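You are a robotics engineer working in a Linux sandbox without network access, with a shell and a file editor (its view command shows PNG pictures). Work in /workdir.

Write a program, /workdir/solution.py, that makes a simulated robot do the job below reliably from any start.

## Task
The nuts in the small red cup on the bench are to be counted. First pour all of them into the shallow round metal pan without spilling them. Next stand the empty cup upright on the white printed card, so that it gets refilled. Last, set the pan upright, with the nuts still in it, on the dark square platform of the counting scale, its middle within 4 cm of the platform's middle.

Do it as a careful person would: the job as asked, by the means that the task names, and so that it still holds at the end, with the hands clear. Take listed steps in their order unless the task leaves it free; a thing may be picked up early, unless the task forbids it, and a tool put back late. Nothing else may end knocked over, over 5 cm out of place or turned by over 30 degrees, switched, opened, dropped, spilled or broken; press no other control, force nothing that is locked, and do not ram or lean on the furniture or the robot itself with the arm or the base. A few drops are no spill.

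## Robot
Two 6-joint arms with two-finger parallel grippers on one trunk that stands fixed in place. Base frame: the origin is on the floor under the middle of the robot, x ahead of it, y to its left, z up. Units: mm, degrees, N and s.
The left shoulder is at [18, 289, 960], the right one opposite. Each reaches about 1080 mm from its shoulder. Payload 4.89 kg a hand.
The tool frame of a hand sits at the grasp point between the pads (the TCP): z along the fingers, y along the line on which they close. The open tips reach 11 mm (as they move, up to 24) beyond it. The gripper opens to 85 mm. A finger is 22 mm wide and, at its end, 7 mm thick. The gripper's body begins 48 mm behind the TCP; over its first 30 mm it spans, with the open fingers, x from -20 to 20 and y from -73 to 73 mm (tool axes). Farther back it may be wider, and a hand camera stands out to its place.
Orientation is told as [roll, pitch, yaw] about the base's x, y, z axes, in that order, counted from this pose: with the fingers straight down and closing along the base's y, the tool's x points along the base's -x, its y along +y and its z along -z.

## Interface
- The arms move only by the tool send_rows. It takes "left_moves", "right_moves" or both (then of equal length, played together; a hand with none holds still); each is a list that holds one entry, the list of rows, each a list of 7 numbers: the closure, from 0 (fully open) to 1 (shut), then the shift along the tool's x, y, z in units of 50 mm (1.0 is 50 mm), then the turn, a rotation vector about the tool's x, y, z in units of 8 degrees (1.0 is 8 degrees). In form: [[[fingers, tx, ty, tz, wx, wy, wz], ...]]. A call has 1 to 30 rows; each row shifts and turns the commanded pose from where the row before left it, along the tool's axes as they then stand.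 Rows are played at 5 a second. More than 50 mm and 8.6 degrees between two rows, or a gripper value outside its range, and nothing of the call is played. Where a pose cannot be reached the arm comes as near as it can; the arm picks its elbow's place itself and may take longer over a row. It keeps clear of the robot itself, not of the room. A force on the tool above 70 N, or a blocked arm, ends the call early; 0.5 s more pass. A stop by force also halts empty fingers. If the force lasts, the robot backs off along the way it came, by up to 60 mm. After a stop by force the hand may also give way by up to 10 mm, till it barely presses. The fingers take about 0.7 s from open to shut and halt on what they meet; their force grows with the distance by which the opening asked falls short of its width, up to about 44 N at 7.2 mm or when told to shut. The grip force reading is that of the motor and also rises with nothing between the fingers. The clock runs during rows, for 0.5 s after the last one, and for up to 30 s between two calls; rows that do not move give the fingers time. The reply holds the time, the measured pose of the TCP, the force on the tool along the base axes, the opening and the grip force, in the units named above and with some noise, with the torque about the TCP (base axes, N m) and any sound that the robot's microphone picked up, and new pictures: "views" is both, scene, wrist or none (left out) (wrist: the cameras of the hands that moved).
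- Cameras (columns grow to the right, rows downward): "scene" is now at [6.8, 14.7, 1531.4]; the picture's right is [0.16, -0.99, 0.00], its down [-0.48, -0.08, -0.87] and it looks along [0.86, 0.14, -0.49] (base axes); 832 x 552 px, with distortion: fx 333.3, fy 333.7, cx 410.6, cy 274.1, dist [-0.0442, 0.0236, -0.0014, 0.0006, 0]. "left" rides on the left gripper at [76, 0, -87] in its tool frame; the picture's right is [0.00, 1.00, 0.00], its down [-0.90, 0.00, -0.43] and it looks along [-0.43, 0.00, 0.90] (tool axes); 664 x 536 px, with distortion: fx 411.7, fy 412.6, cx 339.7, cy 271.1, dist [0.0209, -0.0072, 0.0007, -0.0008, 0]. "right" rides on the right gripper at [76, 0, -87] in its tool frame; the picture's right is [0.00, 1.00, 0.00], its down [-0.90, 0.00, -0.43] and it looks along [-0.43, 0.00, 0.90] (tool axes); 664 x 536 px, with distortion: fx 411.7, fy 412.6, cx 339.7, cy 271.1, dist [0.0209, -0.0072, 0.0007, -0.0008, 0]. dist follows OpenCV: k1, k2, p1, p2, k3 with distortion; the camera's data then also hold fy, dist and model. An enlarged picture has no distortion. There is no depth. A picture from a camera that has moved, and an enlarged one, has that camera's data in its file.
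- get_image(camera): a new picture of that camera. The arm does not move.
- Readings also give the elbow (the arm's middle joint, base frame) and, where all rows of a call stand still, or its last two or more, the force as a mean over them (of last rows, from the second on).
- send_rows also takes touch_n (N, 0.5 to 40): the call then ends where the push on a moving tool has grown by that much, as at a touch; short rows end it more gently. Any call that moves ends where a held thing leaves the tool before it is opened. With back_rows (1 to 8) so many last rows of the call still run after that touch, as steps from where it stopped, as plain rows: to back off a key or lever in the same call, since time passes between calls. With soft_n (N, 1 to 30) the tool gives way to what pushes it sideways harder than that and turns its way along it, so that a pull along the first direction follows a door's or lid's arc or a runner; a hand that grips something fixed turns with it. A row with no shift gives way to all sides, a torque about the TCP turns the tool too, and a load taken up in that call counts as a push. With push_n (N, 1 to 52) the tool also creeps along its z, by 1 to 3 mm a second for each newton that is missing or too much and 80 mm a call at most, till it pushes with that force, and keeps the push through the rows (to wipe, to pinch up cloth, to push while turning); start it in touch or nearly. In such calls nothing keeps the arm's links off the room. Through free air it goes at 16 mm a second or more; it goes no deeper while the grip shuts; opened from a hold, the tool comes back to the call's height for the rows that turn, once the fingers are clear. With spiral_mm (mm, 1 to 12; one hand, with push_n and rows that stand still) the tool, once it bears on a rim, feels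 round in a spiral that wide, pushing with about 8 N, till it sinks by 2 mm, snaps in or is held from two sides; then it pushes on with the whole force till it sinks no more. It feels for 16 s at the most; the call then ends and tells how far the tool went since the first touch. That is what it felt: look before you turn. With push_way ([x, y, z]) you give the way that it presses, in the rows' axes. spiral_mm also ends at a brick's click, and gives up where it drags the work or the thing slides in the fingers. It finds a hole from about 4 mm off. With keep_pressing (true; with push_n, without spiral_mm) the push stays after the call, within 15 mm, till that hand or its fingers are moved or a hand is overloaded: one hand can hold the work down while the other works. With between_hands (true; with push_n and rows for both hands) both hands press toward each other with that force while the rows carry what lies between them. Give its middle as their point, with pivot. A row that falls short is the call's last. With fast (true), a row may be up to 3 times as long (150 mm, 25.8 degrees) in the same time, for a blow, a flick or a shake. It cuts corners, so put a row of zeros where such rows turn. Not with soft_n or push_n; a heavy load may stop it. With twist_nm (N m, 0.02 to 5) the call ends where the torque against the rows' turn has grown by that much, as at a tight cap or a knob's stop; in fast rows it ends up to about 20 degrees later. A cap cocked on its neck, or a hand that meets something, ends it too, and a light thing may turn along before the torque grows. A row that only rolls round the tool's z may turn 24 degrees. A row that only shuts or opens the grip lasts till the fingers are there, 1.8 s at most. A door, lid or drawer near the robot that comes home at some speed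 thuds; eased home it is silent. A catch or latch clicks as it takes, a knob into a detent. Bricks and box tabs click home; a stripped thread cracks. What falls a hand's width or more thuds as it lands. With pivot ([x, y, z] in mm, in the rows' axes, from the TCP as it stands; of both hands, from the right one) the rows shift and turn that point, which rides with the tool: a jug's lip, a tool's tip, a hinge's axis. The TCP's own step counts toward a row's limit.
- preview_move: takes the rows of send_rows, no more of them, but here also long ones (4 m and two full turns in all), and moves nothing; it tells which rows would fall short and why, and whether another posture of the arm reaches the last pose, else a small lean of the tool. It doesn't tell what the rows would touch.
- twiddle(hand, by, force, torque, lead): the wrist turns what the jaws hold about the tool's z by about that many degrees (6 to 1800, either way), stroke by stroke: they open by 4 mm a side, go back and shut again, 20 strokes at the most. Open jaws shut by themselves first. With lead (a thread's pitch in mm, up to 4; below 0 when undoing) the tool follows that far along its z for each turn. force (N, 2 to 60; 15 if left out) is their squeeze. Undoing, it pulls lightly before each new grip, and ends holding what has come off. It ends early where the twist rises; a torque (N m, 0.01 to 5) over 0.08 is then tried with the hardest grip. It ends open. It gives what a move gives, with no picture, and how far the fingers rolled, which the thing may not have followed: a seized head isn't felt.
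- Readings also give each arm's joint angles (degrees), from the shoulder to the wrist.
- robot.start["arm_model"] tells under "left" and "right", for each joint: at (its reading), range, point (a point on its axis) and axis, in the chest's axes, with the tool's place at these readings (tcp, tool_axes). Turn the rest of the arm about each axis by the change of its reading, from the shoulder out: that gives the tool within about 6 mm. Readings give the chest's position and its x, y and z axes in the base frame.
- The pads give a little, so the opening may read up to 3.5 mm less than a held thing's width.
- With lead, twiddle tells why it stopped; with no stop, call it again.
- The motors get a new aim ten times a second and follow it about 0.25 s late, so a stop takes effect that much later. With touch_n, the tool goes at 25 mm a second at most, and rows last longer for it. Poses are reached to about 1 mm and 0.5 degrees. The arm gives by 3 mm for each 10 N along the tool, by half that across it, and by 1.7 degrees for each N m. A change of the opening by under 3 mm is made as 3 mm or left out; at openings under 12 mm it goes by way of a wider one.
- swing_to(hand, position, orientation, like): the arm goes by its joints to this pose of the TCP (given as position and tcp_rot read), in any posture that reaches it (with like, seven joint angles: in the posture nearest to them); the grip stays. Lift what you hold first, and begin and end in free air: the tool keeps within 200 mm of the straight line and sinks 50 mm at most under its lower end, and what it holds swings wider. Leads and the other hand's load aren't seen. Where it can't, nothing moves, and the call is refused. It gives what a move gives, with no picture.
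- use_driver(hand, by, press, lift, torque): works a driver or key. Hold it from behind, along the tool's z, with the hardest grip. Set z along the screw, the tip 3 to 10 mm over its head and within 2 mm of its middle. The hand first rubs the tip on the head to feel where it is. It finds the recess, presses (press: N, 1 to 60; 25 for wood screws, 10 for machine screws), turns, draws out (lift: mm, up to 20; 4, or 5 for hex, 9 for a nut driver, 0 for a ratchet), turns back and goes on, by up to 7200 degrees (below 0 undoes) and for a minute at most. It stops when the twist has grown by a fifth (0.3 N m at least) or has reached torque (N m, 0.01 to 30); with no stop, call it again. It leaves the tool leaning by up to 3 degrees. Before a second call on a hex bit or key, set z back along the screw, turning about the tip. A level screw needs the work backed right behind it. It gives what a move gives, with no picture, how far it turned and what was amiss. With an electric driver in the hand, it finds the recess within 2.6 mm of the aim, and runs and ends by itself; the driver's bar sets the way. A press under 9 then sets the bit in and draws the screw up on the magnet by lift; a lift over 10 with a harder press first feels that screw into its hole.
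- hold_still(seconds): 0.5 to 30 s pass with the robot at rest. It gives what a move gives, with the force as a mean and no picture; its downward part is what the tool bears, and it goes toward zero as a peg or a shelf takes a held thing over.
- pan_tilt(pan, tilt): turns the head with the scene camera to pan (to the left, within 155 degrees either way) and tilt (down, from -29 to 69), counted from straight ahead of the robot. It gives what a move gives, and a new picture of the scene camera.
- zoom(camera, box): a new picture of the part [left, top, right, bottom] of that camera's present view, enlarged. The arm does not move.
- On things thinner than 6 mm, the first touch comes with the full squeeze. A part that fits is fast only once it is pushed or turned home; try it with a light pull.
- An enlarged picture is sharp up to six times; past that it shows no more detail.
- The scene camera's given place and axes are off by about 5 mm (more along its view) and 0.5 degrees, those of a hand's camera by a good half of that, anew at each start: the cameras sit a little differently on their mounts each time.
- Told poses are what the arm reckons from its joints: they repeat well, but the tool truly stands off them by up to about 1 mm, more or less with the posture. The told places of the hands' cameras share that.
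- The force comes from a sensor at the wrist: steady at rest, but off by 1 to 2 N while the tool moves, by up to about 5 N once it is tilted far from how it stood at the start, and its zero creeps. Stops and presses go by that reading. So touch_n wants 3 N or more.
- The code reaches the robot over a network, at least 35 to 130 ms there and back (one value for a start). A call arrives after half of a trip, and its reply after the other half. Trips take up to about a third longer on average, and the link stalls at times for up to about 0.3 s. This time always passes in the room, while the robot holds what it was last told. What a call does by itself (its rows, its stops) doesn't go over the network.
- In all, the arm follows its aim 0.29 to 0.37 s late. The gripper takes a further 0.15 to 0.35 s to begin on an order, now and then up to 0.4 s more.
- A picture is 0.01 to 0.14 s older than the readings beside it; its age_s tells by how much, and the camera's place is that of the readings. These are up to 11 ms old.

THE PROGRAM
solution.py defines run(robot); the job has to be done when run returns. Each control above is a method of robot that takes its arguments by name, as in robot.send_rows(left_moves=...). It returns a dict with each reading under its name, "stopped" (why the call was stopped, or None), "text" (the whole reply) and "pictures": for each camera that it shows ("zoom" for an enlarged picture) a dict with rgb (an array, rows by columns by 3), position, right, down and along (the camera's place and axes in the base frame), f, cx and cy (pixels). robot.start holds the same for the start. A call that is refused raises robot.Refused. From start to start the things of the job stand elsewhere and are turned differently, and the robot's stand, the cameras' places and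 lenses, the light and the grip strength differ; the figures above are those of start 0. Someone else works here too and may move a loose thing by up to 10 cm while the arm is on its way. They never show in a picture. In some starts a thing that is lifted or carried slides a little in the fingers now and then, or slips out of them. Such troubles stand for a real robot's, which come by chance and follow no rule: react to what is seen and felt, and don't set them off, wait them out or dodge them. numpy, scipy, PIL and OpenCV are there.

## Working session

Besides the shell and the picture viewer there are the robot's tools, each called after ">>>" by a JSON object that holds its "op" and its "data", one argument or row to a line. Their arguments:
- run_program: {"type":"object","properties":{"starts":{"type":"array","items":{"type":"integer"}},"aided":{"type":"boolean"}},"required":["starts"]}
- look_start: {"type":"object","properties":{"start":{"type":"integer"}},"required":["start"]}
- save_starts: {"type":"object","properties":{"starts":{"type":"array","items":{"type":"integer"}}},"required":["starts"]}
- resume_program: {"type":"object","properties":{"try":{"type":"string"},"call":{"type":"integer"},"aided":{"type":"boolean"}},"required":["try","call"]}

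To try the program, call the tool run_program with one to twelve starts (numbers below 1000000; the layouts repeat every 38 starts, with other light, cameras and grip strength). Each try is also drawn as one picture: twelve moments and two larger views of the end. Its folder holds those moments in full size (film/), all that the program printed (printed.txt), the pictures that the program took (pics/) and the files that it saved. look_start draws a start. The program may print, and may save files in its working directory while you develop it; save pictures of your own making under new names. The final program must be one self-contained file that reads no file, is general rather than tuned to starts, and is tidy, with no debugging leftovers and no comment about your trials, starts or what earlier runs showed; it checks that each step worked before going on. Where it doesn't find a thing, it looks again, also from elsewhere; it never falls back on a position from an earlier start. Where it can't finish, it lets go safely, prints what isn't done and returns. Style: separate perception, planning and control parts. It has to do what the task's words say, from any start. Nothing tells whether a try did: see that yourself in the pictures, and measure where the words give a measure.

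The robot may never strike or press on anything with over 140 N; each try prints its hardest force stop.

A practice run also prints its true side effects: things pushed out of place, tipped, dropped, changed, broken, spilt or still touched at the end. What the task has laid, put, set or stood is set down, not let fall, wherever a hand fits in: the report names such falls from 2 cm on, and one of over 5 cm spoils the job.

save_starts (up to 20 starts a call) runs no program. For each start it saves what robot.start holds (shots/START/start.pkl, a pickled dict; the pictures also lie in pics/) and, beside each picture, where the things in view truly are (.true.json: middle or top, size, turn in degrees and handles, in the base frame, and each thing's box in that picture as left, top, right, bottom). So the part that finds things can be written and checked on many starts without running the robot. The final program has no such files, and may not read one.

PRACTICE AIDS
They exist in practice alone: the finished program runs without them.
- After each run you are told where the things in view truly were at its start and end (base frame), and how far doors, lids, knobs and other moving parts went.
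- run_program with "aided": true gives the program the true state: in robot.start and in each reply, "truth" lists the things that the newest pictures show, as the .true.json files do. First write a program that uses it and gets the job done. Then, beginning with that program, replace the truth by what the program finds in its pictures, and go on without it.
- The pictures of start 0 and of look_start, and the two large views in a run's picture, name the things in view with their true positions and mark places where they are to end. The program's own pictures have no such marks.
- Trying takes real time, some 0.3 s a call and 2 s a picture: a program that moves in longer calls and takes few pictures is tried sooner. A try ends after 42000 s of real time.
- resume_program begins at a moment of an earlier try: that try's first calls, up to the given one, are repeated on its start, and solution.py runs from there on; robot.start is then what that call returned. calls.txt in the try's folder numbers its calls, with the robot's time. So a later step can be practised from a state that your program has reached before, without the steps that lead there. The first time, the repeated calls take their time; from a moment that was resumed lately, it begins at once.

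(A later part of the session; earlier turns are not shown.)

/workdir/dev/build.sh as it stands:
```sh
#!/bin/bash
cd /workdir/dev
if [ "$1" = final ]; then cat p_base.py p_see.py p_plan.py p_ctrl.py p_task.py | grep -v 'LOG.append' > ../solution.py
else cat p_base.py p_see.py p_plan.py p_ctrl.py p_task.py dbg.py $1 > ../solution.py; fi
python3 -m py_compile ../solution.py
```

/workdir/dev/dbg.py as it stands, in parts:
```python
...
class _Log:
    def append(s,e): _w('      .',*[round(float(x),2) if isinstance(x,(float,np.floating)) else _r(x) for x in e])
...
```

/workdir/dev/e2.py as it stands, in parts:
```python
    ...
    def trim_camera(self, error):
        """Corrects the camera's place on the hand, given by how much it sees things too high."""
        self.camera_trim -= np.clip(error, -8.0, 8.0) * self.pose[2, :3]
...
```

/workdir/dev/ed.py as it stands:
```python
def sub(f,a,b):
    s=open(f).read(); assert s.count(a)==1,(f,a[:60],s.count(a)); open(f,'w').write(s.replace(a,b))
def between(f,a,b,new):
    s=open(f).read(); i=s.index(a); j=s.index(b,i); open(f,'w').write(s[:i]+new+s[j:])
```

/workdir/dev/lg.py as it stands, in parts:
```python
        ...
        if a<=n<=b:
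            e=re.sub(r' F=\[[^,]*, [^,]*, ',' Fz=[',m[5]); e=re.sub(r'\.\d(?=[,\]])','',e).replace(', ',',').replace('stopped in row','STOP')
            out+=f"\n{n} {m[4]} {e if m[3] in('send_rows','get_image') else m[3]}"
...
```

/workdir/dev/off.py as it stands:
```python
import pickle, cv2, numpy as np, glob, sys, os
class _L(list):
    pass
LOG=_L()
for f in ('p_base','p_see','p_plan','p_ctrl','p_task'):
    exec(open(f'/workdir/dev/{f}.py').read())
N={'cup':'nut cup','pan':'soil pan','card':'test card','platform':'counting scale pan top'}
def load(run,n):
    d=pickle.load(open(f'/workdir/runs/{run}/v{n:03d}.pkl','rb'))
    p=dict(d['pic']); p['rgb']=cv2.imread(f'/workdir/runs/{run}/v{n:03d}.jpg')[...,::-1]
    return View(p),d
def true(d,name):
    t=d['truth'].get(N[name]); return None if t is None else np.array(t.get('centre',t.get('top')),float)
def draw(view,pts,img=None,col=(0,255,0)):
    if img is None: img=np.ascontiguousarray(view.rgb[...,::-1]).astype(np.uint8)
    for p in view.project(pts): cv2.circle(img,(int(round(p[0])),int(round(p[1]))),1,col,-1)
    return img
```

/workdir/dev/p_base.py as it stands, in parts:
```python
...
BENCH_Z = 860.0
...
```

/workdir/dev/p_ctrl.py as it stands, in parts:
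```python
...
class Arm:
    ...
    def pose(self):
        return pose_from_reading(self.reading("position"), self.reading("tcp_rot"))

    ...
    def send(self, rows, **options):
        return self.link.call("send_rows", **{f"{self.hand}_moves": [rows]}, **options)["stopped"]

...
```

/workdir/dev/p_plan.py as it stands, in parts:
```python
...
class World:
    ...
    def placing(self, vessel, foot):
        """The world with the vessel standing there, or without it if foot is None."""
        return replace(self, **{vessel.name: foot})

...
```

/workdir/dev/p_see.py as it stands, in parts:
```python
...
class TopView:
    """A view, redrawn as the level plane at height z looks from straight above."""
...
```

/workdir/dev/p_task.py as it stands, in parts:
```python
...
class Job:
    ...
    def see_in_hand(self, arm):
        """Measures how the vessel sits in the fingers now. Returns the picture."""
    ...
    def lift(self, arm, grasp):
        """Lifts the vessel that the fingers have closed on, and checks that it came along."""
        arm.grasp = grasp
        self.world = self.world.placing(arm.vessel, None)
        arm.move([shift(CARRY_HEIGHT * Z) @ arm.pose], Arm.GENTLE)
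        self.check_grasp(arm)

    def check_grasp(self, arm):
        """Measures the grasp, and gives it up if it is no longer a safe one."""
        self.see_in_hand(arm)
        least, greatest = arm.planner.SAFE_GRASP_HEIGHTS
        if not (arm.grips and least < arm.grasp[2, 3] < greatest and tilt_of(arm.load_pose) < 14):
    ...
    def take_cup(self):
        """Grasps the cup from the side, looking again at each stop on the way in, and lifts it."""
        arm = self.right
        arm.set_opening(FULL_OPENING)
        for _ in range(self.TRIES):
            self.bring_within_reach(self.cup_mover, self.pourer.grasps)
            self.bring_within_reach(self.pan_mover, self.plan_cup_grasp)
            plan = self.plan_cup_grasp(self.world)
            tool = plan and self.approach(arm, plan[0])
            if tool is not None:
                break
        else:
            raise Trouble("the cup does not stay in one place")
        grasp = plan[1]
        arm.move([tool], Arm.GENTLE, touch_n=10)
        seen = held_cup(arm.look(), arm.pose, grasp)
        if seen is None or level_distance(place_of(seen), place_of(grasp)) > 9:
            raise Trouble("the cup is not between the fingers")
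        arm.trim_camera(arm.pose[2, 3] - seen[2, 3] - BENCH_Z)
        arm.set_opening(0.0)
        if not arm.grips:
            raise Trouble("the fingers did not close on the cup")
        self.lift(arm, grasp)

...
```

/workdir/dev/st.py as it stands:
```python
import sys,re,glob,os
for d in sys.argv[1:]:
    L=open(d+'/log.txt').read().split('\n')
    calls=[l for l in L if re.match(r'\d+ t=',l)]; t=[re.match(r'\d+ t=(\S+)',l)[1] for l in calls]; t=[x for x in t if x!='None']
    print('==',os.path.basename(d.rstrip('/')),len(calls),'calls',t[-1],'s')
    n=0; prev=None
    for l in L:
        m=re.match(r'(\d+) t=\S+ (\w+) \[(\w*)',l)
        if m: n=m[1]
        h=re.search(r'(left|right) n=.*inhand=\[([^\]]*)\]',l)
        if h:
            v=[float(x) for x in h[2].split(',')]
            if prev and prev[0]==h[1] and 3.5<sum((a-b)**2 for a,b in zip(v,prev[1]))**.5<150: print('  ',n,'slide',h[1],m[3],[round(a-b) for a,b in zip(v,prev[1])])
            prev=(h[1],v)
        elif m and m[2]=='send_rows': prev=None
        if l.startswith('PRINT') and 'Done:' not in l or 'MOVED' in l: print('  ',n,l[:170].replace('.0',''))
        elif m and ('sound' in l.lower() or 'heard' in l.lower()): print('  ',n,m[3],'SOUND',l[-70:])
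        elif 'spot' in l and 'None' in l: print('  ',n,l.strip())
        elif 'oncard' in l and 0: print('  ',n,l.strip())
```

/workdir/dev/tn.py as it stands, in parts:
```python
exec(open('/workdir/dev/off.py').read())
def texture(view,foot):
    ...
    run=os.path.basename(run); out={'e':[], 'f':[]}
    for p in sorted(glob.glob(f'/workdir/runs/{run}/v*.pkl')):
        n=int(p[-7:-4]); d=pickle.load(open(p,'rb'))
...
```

>>> {"op": "run_program", "data": {
  "starts": [27,28,29,30,31,32,33,34,35,37],
  "aided": true
}}

```text
start 27: the program ran to its end; ended at 149 s after 89 calls; force stops 0; side effects: none; picture: runs/013_start27/film.png
truly, at the start (base frame, mm): nut cup middle [604.0, 84.0, 898.0], turned -6.0 degrees; soil pan middle [781.0, 129.0, 885.0], turned 178.0 degrees; test card middle [675.0, -403.0, 861.0], turned 57.0 degrees; counting scale pan top top [820.0, -80.0, 932.0], turned -90.0 degrees; counting scale switch middle [693.0, -175.0, 896.0], turned to -0.0 degrees (shut 0.0, open 24.0); counting scale tare key middle [694.0, -130.0, 900.0], slid to -0.0 (shut 0.0, open 3.0)
truly, at the end (base frame, mm): nut cup middle [675.0, -403.0, 900.0], turned -51.0 degrees; soil pan middle [816.0, -83.0, 957.0], turned 175.0 degrees; test card middle [675.0, -403.0, 861.0], turned 57.0 degrees; counting scale pan top top [820.0, -80.0, 931.0], turned -90.0 degrees; counting scale switch middle [693.0, -175.0, 896.0], turned to -0.0 degrees (shut 0.0, open 24.0); counting scale tare key middle [694.0, -130.0, 900.0], slid to -0.0 (shut 0.0, open 3.0); pasted circuit board middle [640.0, 490.0, 868.0], turned -85.0 degrees; parts tray middle [910.0, -350.0, 880.0], turned -88.0 degrees
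truly, parts that move: counting scale switch turns from 0 (shut) to 24 (open) degrees: -0 at the start, -0 to -0 on the way, -0 at the end; counting scale tare key slides from 0 (shut) to 3 (open) mm: -0 at the start, -0 to -0 on the way, -0 at the end; counting scale pan slides from -1 (shut) to 7 (open) mm: 0 at the start, 0 to 0.5 on the way, 0.5 at the end; label printer print key slides from 0 (shut) to 3 (open) mm: -0 at the start, -0 to -0 on the way, -0 at the end; label printer lid turns from 0 (shut) to 100 (open) degrees: -0 at the start, -0 to -0 on the way, -0 at the end; reflow oven start key slides from 0 (shut) to 3 (open) mm: -0 at the start, -0 to -0 on the way, -0 at the end
Done: the nuts are in the pan, the cup is on the card, the pan is on the scale.

start 28: the program ran to its end; ended at 150 s after 87 calls; force stops 0; side effects: none; picture: runs/013_start28/film.png
truly, at the start (base frame, mm): nut cup middle [706.0, -84.0, 898.0], turned 89.0 degrees; soil pan middle [802.0, 195.0, 885.0], turned -3.0 degrees; test card middle [708.0, -379.0, 861.0], turned -18.0 degrees; counting scale pan top top [920.0, -30.0, 932.0], turned -90.0 degrees
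truly, at the end (base frame, mm): nut cup middle [702.0, -379.0, 900.0], turned 67.0 degrees; soil pan middle [912.0, -19.0, 957.0], turned -3.0 degrees; test card middle [708.0, -379.0, 861.0], turned -18.0 degrees; counting scale pan top top [920.0, -30.0, 931.0], turned -90.0 degrees
truly, parts that move: counting scale tare key slides from 0 (shut) to 3 (open) mm: -0 at the start, -0 to -0 on the way, -0 at the end; counting scale switch turns from 0 (shut) to 24 (open) degrees: -0 at the start, -0 to -0 on the way, -0 at the end; counting scale pan slides from -1 (shut) to 7 (open) mm: 0 at the start, 0 to 0.5 on the way, 0.5 at the end; label printer print key slides from 0 (shut) to 3 (open) mm: -0 at the start, -0 to -0 on the way, -0 at the end; label printer lid turns from 0 (shut) to 100 (open) degrees: -0 at the start, -0 to -0 on the way, -0 at the end; reflow oven start key slides from 0 (shut) to 3 (open) mm: -0 at the start, -0 to -0 on the way, -0 at the end
Done: the nuts are in the pan, the cup is on the card, the pan is on the scale.

start 29: the program ran to its end; ended at 198 s after 111 calls; force stops 0; side effects: none; picture: runs/013_start29/film.png
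truly, at the start (base frame, mm): nut cup middle [734.0, -146.0, 898.0], turned -87.0 degrees; soil pan middle [727.0, 265.0, 885.0], turned -101.0 degrees; test card middle [730.0, -363.0, 861.0], turned -50.0 degrees; counting scale pan top top [920.0, -30.0, 932.0], turned -90.0 degrees; counting scale switch middle [793.0, -125.0, 896.0], turned to -0.0 degrees (shut 0.0, open 24.0)
truly, at the end (base frame, mm): nut cup middle [730.0, -363.0, 900.0], turned -94.0 degrees; soil pan middle [913.0, -24.0, 957.0], turned -103.0 degrees; test card middle [730.0, -363.0, 861.0], turned -50.0 degrees; counting scale pan top top [920.0, -30.0, 931.0], turned -90.0 degrees
truly, parts that move: counting scale switch turns from 0 (shut) to 24 (open) degrees: -0 at the start, -0 to -0 on the way, -0 at the end; counting scale tare key slides from 0 (shut) to 3 (open) mm: -0 at the start, -0 to -0 on the way, -0 at the end; counting scale pan slides from -1 (shut) to 7 (open) mm: 0 at the start, 0 to 0.5 on the way, 0.5 at the end; label printer print key slides from 0 (shut) to 3 (open) mm: -0 at the start, -0 to -0 on the way, -0 at the end; reflow oven start key slides from 0 (shut) to 3 (open) mm: -0 at the start, -0 to -0 on the way, -0 at the end; label printer lid turns from 0 (shut) to 100 (open) degrees: -0 at the start, -0 to -0 on the way, -0 at the end; reflow oven profile dial turns from 0 (shut) to 90 (open) degrees: 0 at the start, 0 to 0 on the way, 0 at the end
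Trying to set the pan on the scale: the pan has slid in the fingers.
Done: the nuts are in the pan, the cup is on the card, the pan is on the scale.

start 30: the program ran to its end; ended at 148 s after 89 calls; force stops 0; side effects: none; picture: runs/013_start30/film.png
truly, at the start (base frame, mm): nut cup middle [640.0, -16.0, 898.0], turned -115.0 degrees; soil pan middle [728.0, 237.0, 885.0], turned -2.0 degrees; test card middle [752.0, -303.0, 861.0], turned -171.0 degrees; counting scale pan top top [870.0, 20.0, 932.0], turned -90.0 degrees; counting scale switch middle [743.0, -75.0, 896.0], turned to -0.0 degrees (shut 0.0, open 24.0); counting scale tare key middle [744.0, -30.0, 900.0], slid to -0.0 (shut 0.0, open 3.0)
truly, at the end (base frame, mm): nut cup middle [752.0, -305.0, 900.0], turned -119.0 degrees; soil pan middle [866.0, 27.0, 957.0], turned -1.0 degrees; test card middle [752.0, -303.0, 861.0], turned -171.0 degrees; counting scale pan top top [870.0, 20.0, 931.0], turned -90.0 degrees
truly, parts that move: counting scale switch turns from 0 (shut) to 24 (open) degrees: -0 at the start, -0 to -0 on the way, -0 at the end; counting scale tare key slides from 0 (shut) to 3 (open) mm: -0 at the start, -0 to -0 on the way, -0 at the end; counting scale pan slides from -1 (shut) to 7 (open) mm: 0 at the start, 0 to 0.5 on the way, 0.5 at the end; label printer print key slides from 0 (shut) to 3 (open) mm: -0 at the start, -0 to -0 on the way, -0 at the end; label printer lid turns from 0 (shut) to 100 (open) degrees: -0 at the start, -0 to -0 on the way, -0 at the end; reflow oven start key slides from 0 (shut) to 3 (open) mm: -0 at the start, -0 to -0 on the way, -0 at the end
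Done: the nuts are in the pan, the cup is on the card, the pan is on the scale.

start 31: the program ran to its end; ended at 143 s after 87 calls; force stops 0; side effects: none; picture: runs/013_start31/film.png
truly, at the start (base frame, mm): nut cup middle [740.0, -78.0, 898.0], turned -26.0 degrees; soil pan middle [732.0, 131.0, 885.0], turned 5.0 degrees; test card middle [809.0, -298.0, 861.0], turned -34.0 degrees; counting scale pan top top [920.0, -80.0, 932.0], turned -90.0 degrees
truly, at the end (base frame, mm): nut cup middle [806.0, -299.0, 900.0], turned -32.0 degrees; soil pan middle [911.0, -71.0, 957.0], turned 2.0 degrees; test card middle [809.0, -298.0, 861.0], turned -34.0 degrees; counting scale pan top top [920.0, -80.0, 931.0], turned -90.0 degrees; counting scale switch middle [793.0, -175.0, 896.0], turned to -0.0 degrees (shut 0.0, open 24.0)
truly, parts that move: counting scale switch turns from 0 (shut) to 24 (open) degrees: -0 at the start, -0 to -0 on the way, -0 at the end; counting scale tare key slides from 0 (shut) to 3 (open) mm: -0 at the start, -0 to -0 on the way, -0 at the end; counting scale pan slides from -1 (shut) to 7 (open) mm: 0 at the start, 0 to 0.5 on the way, 0.5 at the end; label printer print key slides from 0 (shut) to 3 (open) mm: -0 at the start, -0 to -0 on the way, -0 at the end; label printer lid turns from 0 (shut) to 100 (open) degrees: -0 at the start, -0 to -0 on the way, -0 at the end; reflow oven start key slides from 0 (shut) to 3 (open) mm: -0 at the start, -0 to -0 on the way, -0 at the end
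Done: the nuts are in the pan, the cup is on the card, the pan is on the scale.

start 32: the program ran to its end; ended at 145 s after 87 calls; force stops 0; side effects: none; picture: runs/013_start32/film.png
truly, at the start (base frame, mm): nut cup middle [684.0, -55.0, 898.0], turned -63.0 degrees; soil pan middle [721.0, 198.0, 885.0], turned -166.0 degrees; test card middle [690.0, -347.0, 861.0], turned 109.0 degrees; counting scale pan top top [870.0, -30.0, 932.0], turned -90.0 degrees; counting scale switch middle [743.0, -125.0, 896.0], turned to -0.0 degrees (shut 0.0, open 24.0); counting scale tare key middle [744.0, -80.0, 900.0], slid to -0.0 (shut 0.0, open 3.0)
truly, at the end (base frame, mm): nut cup middle [694.0, -346.0, 900.0], turned -92.0 degrees; soil pan middle [866.0, -25.0, 957.0], turned -165.0 degrees; test card middle [690.0, -347.0, 861.0], turned 109.0 degrees; counting scale pan top top [870.0, -30.0, 931.0], turned -90.0 degrees; counting scale switch middle [743.0, -125.0, 896.0], turned to -0.0 degrees (shut 0.0, open 24.0)
truly, parts that move: counting scale switch turns from 0 (shut) to 24 (open) degrees: -0 at the start, -0 to -0 on the way, -0 at the end; counting scale tare key slides from 0 (shut) to 3 (open) mm: -0 at the start, -0 to -0 on the way, -0 at the end; counting scale pan slides from -1 (shut) to 7 (open) mm: 0 at the start, 0 to 0.5 on the way, 0.5 at the end; label printer print key slides from 0 (shut) to 3 (open) mm: -0 at the start, -0 to -0 on the way, -0 at the end; label printer lid turns from 0 (shut) to 100 (open) degrees: -0 at the start, -0 to -0 on the way, -0 at the end; reflow oven start key slides from 0 (shut) to 3 (open) mm: -0 at the start, -0 to -0 on the way, -0 at the end
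Done: the nuts are in the pan, the cup is on the card, the pan is on the scale.

start 33: the program ran to its end; ended at 153 s after 89 calls; force stops 0; side effects: none; picture: runs/013_start33/film.png
truly, at the start (base frame, mm): nut cup middle [682.0, 11.0, 898.0], turned 133.0 degrees; soil pan middle [669.0, 349.0, 885.0], turned 81.0 degrees; test card middle [719.0, -233.0, 861.0], turned 167.0 degrees; counting scale pan top top [870.0, 20.0, 932.0], turned -90.0 degrees
truly, at the end (base frame, mm): nut cup middle [718.0, -233.0, 900.0], turned 127.0 degrees; soil pan middle [860.0, 17.0, 957.0], turned 80.0 degrees; test card middle [719.0, -233.0, 861.0], turned 167.0 degrees; counting scale pan top top [870.0, 20.0, 931.0], turned -90.0 degrees
truly, parts that move: counting scale tare key slides from 0 (shut) to 3 (open) mm: -0 at the start, -0 to -0 on the way, -0 at the end; counting scale switch turns from 0 (shut) to 24 (open) degrees: -0 at the start, -0 to -0 on the way, -0 at the end; counting scale pan slides from -1 (shut) to 7 (open) mm: 0 at the start, 0 to 0.5 on the way, 0.5 at the end; reflow oven start key slides from 0 (shut) to 3 (open) mm: -0 at the start, -0 to -0 on the way, -0 at the end; label printer print key slides from 0 (shut) to 3 (open) mm: -0 at the start, -0 to -0 on the way, -0 at the end; reflow oven profile dial turns from 0 (shut) to 90 (open) degrees: 0 at the start, 0 to 0 on the way, 0 at the end; label printer lid turns from 0 (shut) to 100 (open) degrees: -0 at the start, -0 to -0 on the way, -0 at the end
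Done: the nuts are in the pan, the cup is on the card, the pan is on the scale.

start 34: the program ran to its end; ended at 153 s after 87 calls; force stops 0; side effects: none; picture: runs/013_start34/film.png
truly, at the start (base frame, mm): nut cup middle [678.0, -48.0, 898.0], turned -153.0 degrees; soil pan middle [710.0, 250.0, 885.0], turned 0.0 degrees; test card middle [653.0, -272.0, 861.0], turned 38.0 degrees; counting scale pan top top [870.0, 20.0, 932.0], turned -90.0 degrees; counting scale tare key middle [744.0, -30.0, 900.0], slid to -0.0 (shut 0.0, open 3.0)
truly, at the end (base frame, mm): nut cup middle [655.0, -274.0, 900.0], turned -179.0 degrees; soil pan middle [870.0, 28.0, 957.0], turned -1.0 degrees; test card middle [653.0, -272.0, 861.0], turned 38.0 degrees; counting scale pan top top [870.0, 20.0, 931.0], turned -90.0 degrees
truly, parts that move: counting scale tare key slides from 0 (shut) to 3 (open) mm: -0 at the start, -0 to -0 on the way, -0 at the end; counting scale switch turns from 0 (shut) to 24 (open) degrees: -0 at the start, -0 to -0 on the way, -0 at the end; counting scale pan slides from -1 (shut) to 7 (open) mm: 0 at the start, 0 to 0.5 on the way, 0.5 at the end; label printer print key slides from 0 (shut) to 3 (open) mm: -0 at the start, -0 to -0 on the way, -0 at the end; label printer lid turns from 0 (shut) to 100 (open) degrees: -0 at the start, -0 to -0 on the way, -0 at the end; reflow oven start key slides from 0 (shut) to 3 (open) mm: -0 at the start, -0 to -0 on the way, -0 at the end
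Done: the nuts are in the pan, the cup is on the card, the pan is on the scale.

start 35: the program ran to its end; ended at 155 s after 91 calls; force stops 0; side effects: none; picture: runs/013_start35/film.png
truly, at the start (base frame, mm): nut cup middle [585.0, -35.0, 898.0], turned -39.0 degrees; soil pan middle [621.0, 226.0, 885.0], turned -71.0 degrees; test card middle [698.0, -395.0, 861.0], turned 135.0 degrees; counting scale pan top top [820.0, -30.0, 932.0], turned -90.0 degrees; counting scale switch middle [693.0, -125.0, 896.0], turned to -0.0 degrees (shut 0.0, open 24.0); counting scale tare key middle [694.0, -80.0, 900.0], slid to -0.0 (shut 0.0, open 3.0); label printer print key middle [789.0, 337.0, 910.0], slid to -0.0 (shut 0.0, open 3.0)
truly, at the end (base frame, mm): nut cup middle [698.0, -396.0, 900.0], turned -69.0 degrees; soil pan middle [811.0, -22.0, 957.0], turned -75.0 degrees; test card middle [698.0, -395.0, 861.0], turned 135.0 degrees; counting scale pan top top [820.0, -30.0, 931.0], turned -90.0 degrees; counting scale switch middle [693.0, -125.0, 896.0], turned to -0.0 degrees (shut 0.0, open 24.0)
truly, parts that move: counting scale switch turns from 0 (shut) to 24 (open) degrees: -0 at the start, -0 to -0 on the way, -0 at the end; counting scale tare key slides from 0 (shut) to 3 (open) mm: -0 at the start, -0 to -0 on the way, -0 at the end; label printer print key slides from 0 (shut) to 3 (open) mm: -0 at the start, -0 to -0 on the way, -0 at the end; counting scale pan slides from -1 (shut) to 7 (open) mm: 0 at the start, 0 to 0.5 on the way, 0.5 at the end; reflow oven start key slides from 0 (shut) to 3 (open) mm: -0 at the start, -0 to -0 on the way, -0 at the end; label printer lid turns from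 0 (shut) to 100 (open) degrees: -0 at the start, -0 to -0 on the way, -0 at the end
Done: the nuts are in the pan, the cup is on the card, the pan is on the scale.

start 37: the program ran to its end; ended at 155 s after 89 calls; force stops 0; side effects: none; picture: runs/013_start37/film.png
truly, at the start (base frame, mm): nut cup middle [651.0, -231.0, 898.0], turned -3.0 degrees; soil pan middle [735.0, 215.0, 885.0], turned -86.0 degrees; test card middle [766.0, -360.0, 861.0], turned 89.0 degrees; counting scale pan top top [870.0, -30.0, 932.0], turned -90.0 degrees
truly, at the end (base frame, mm): nut cup middle [768.0, -359.0, 900.0], turned 11.0 degrees; soil pan middle [862.0, -26.0, 957.0], turned -86.0 degrees; test card middle [766.0, -360.0, 861.0], turned 89.0 degrees; counting scale pan top top [870.0, -30.0, 931.0], turned -90.0 degrees; counting scale switch middle [743.0, -125.0, 896.0], turned to -0.0 degrees (shut 0.0, open 24.0)
truly, parts that move: counting scale switch turns from 0 (shut) to 24 (open) degrees: -0 at the start, -0 to -0 on the way, -0 at the end; counting scale tare key slides from 0 (shut) to 3 (open) mm: -0 at the start, -0 to -0 on the way, -0 at the end; counting scale pan slides from -1 (shut) to 7 (open) mm: 0 at the start, 0 to 0.5 on the way, 0.5 at the end; label printer print key slides from 0 (shut) to 3 (open) mm: -0 at the start, -0 to -0 on the way, -0 at the end; label printer lid turns from 0 (shut) to 100 (open) degrees: -0 at the start, -0 to -0 on the way, -0 at the end; reflow oven start key slides from 0 (shut) to 3 (open) mm: -0 at the start, -0 to -0 on the way, -0 at the end; reflow oven profile dial turns from 0 (shut) to 90 (open) degrees: 0 at the start, 0 to 0 on the way, 0 at the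 end
Done: the nuts are in the pan, the cup is on the card, the pan is on the scale.
```

```bash
cd /workdir; python3 dev/st.py runs/013_*; grep -h -E "speckled|'?nuts " runs/013_*/log.txt | awk '{print $2,$3}' | tr '\n' ';' | cut -c1-900; echo; cd dev; cat > ts.py <<'E'
exec(open('/workdir/dev/off.py').read())
tiles=[]
for run in sys.argv[1:]:
    run=os.path.basename(run.rstrip('/'))
    for p in sorted(glob.glob(f'/workdir/runs/{run}/v*.pkl')):
        d=pickle.load(open(p,'rb'))
        if d['cam']=='left' and d['where'].startswith('watch < locate < set_pan'):
            v,d=load(run,int(p[-7:-4])); t=d['seen']['pan']
            im=TopView(v,860,1.4,t,210).rgb[::-1,::-1]; im=np.ascontiguousarray(np.uint8(np.clip(im*1.25,0,255))[:300,:300])
            cv2.putText(im,run[4:],(3,14),0,0.5,(255,255,0),1); tiles.append(im); break
while len(tiles)%5: tiles.append(tiles[0]*0)
cv2.imwrite('m.png',np.vstack([np.hstack(tiles[i:i+5]) for i in range(0,len(tiles),5)])[...,::-1])
E
python3 ts.py ../runs/013_* ../runs/012_*
```

```text
== 013_start27 89 calls 149.1 s
   77 slide left travel [2, 1, 26]
== 013_start28 87 calls 149.6 s
== 013_start29 111 calls 197.6 s
   75 slide left lift [0, 0, 19]
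   77 slide left carry [0, 0, 18]
   78 PRINT Trying to set the pan on the scale: the pan has slid in the fingers.
== 013_start30 89 calls 148.2 s
== 013_start31 87 calls 142.7 s
== 013_start32 87 calls 145.0 s
   52 slide right travel [4, 0, -4]
   75 slide left travel [1, -1, 4]
== 013_start33 89 calls 152.9 s
== 013_start34 87 calls 152.6 s
   54 spot card None
== 013_start35 91 calls 154.8 s
   79 slide left travel [-1, 0, 5]
== 013_start37 89 calls 154.5 s
nuts 0;nuts 0;speckled 3376;speckled 3485;Done: the;nuts 0;nuts 0;speckled 3854;speckled 3092;Done: the;nuts 0;nuts 0;speckled 3026;speckled 2407;Done: the;nuts 0;nuts 0;speckled 3381;speckled 3134;Done: the;nuts 0;nuts 0;speckled 2298;speckled 1622;Done: the;nuts 0;nuts 0;speckled 3353;speckled 3342;Done: the;nuts 0;nuts 0;speckled 3274;speckled 3063;Done: the;nuts 0;nuts 0;speckled 3064;speckled 3089;Done: the;nuts 0;nuts 0;speckled 3367;speckled 3361;Done: the;nuts 0;nuts 0;speckled 2707;speckled 2673;Done: the;
```

View /workdir/dev/m.png

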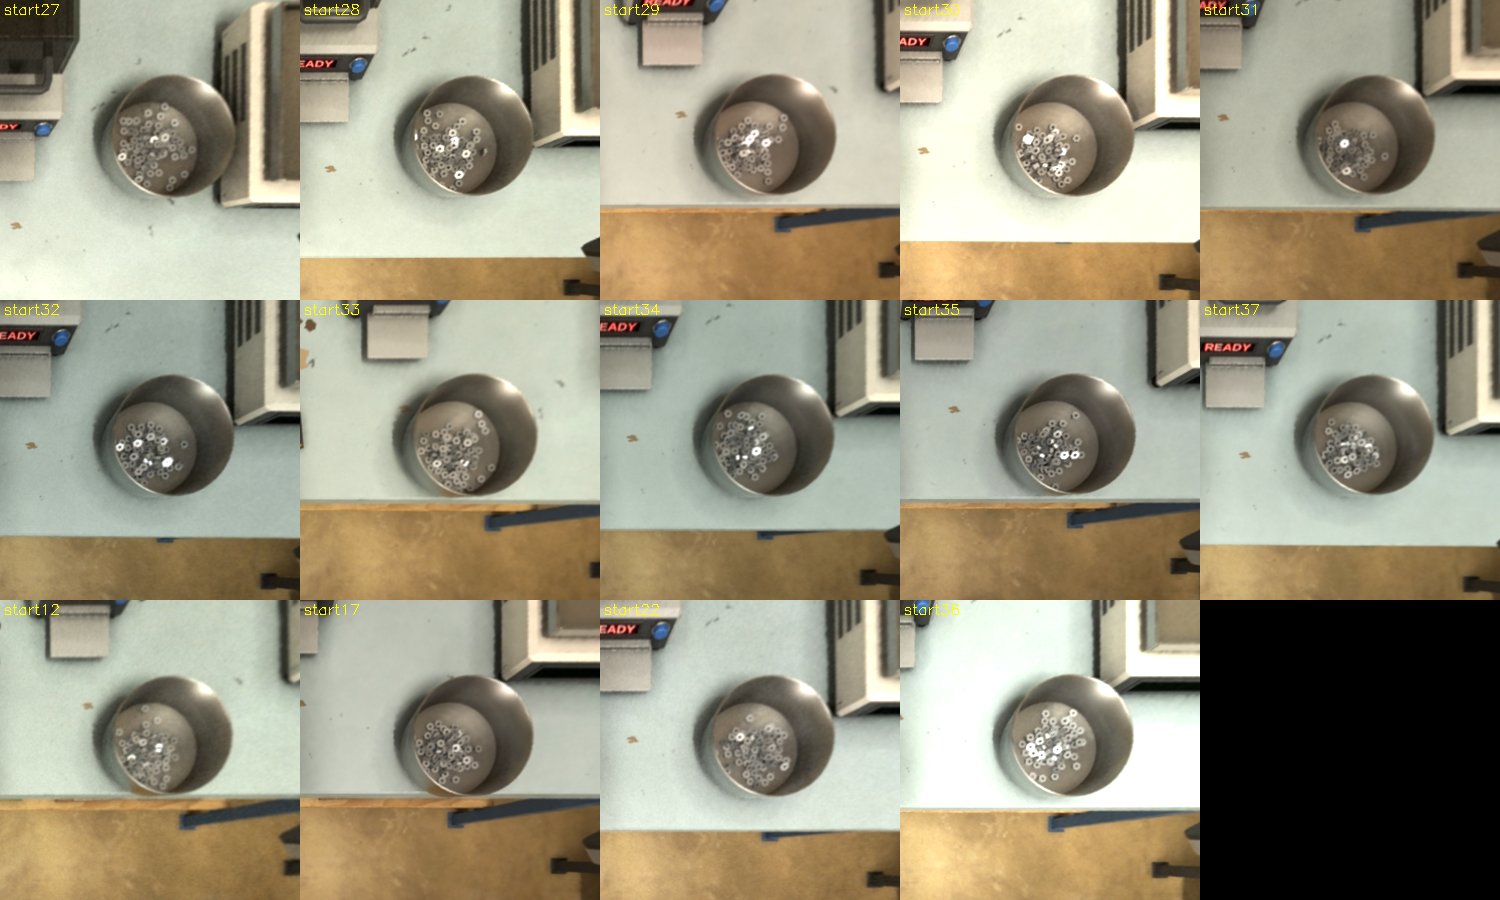

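```bash
cd /workdir; for s in 29 27; do echo == $s; awk '/^(74) t=/{p=1} /^84 t=/{p=0} p' runs/013_start$s/log.txt | sed 's/ < transfer < set_pan_on_scale//; s/stopped in row/STOP/; s/send_rows //; s/t=None get_image//' | cut -c1-150; done
```

```text
== 29
74 t=128.9 [take_from_above] left n=1 p=[671.4, 308.9, 895.3] w=2.7 F=[-0.4, 0.4, 1.5]  inhand=[2.0, -67.0, 21.0] tilt=0
75 t=130.5 [lift < take_from_above] left n=4 p=[671.7, 309.0, 929.6] w=2.7 F=[0.1, -0.3, -2.3]  inhand=[2.0, -67.0, 40.0] tilt=1
76  [see_in_hand < check_grasp < lift < take_from_above] left
      . heldpan 0.37 [11.0, 4.5, 1.5, -2.4, 0.0]
   inhand [73.2, 0.0, 46.1] tilt 3.1 err [-2.4, -2.9, 3.7] true tilt 1
77 t=134.1 [carry] left n=4 p=[705.4, 256.8, 930.8] w=2.7 F=[-1.1, -1.5, 3.7]  inhand=[2.0, -67.0, 58.0] tilt=0
78  [see_in_hand < check_grasp < carry] left
      . heldpan 0.43 [18.9, -1.8, 0.8, 0.9, 1.3]
   inhand [75.4, 0.7, 64.9] tilt 1.9 err [-2.5, -1.7, 4.7] true tilt 0
PRINT Trying to set the pan on the scale: the pan has slid in the fingers.
79  [see_in_hand < put_back < free_hands] left
      . heldpan 0.48 [5.4, 0.4, -1.2, 1.0, 0.3]
   inhand [76.0, 0.8, 70.3] tilt 0.3 err [-1.1, -2.1, 0.5] true tilt 0
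80  [see_in_hand < set_down < put_back < free_hands] left
      . heldpan 0.48 [-0.2, 0.0, 0.0, 0.0, 0.1]
   inhand [75.8, 0.8, 70.1] tilt 0.3 err [-1.3, -2.0, 0.7] true tilt 0
81 t=137.9 [set_down < put_back < free_hands] left n=1 p=[705.1, 257.0, 933.6] w=2.7 F=[-0.5, -0.6, -1.4]  inhand=[1.0, -66.0, 58.0] tilt=1
82 t=139.8 [set_down < put_back < free_hands] left n=19 p=[705.0, 257.0, 930.7] w=2.7 F=[-0.1, 0.0, 2.2] STOP 6 (left hand): the force on the tool cha
83  [see_in_hand < set_down < put_back < free_hands] left
      . heldpan 0.49 [0.2, -0.2, 0.0, 0.6, 0.1]
   inhand [75.7, 0.8, 70.3] tilt 0.5 err [-1.2, -2.7, 1.0] true tilt 0
== 27
74 t=122.5 [take_from_above] left n=1 p=[724.8, 175.1, 896.2] w=2.9 F=[0.7, -0.6, 1.6]  inhand=[-2.0, -67.0, 22.0] tilt=0
75 t=124.0 [lift < take_from_above] left n=4 p=[725.2, 175.6, 929.9] w=2.9 F=[0.4, 0.3, -2.7]  inhand=[-1.0, -67.0, 22.0] tilt=1
76  [see_in_hand < check_grasp < lift < take_from_above] left
      . heldpan 0.27 [4.2, -2.2, -2.6, -0.2, -0.4]
   inhand [71.8, -0.3, 40.3] tilt 2.0 err [3.3, 1.3, -3.9] true tilt 1
77 t=129.0 [travel < carry] left n=16 p=[766.5, -35.9, 1006.6] w=3.2 F=[0.6, 0.0, -2.3]  inhand=[1.0, -66.0, 48.0] tilt=7
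78  [see_in_hand < set_down] left
      . heldpan 0.32 [27.7, -1.8, 3.6, -0.4, -0.6]
   inhand [77.0, 0.2, 67.5] tilt 3.7 err [6.0, 0.1, -6.0] true tilt 7
79 t=131.1 [set_down] left n=2 p=[760.7, -33.6, 1006.7] w=3.2 F=[0.7, -0.4, -2.2]  inhand=[-0.0, -66.0, 48.0] tilt=4
80 t=134.4 [set_down] left n=21 p=[760.6, -34.4, 991.2] w=2.9 F=[0.4, 0.0, -0.4] STOP 13 (left hand): the force on the tool changed by as much as was 
81  [see_in_hand < set_down] left
      . heldpan 0.37 [-7.5, 3.0, -0.9, 0.0, 1.3]
   inhand [74.5, 0.2, 60.3] tilt 1.5 err [1.1, 0.0, -1.2] true tilt 0
82 t=136.7 [let_go < set_down] left n=1 p=[760.7, -34.4, 991.4] w=30.1 F=[0.6, -0.2, 0.6] 
83 t=139.1 [let_go < set_down] left n=8 p=[750.4, -27.6, 1065.2] w=30.1 F=[0.4, 0.1, 0.5] 
```

```bash
cd /workdir/dev; cat > e4.py <<'E'
from ed import *
f='p_task.py'
sub(f,'''        arm.trim_camera(arm.pose[2, 3] - seen[2, 3] - BENCH_Z)
''','')
sub(f,'''        """Lifts the vessel that the fingers have closed on, and checks that it came along."""
        arm.grasp = grasp
        self.world = self.world.placing(arm.vessel, None)
''','''        """Lifts the vessel that the fingers have closed on, and checks that it came along.

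        While the vessel still stands, its height is known, and the camera is trimmed by it.
        """
        arm.grasp = grasp
        self.world = self.world.placing(arm.vessel, None)
        self.see_in_hand(arm)
        arm.trim_camera(grasp[2, 3] - arm.grasp[2, 3])
        arm.grasp = grasp
''')
E
python3 e4.py && ./build.sh
```

```text
(no output)
```

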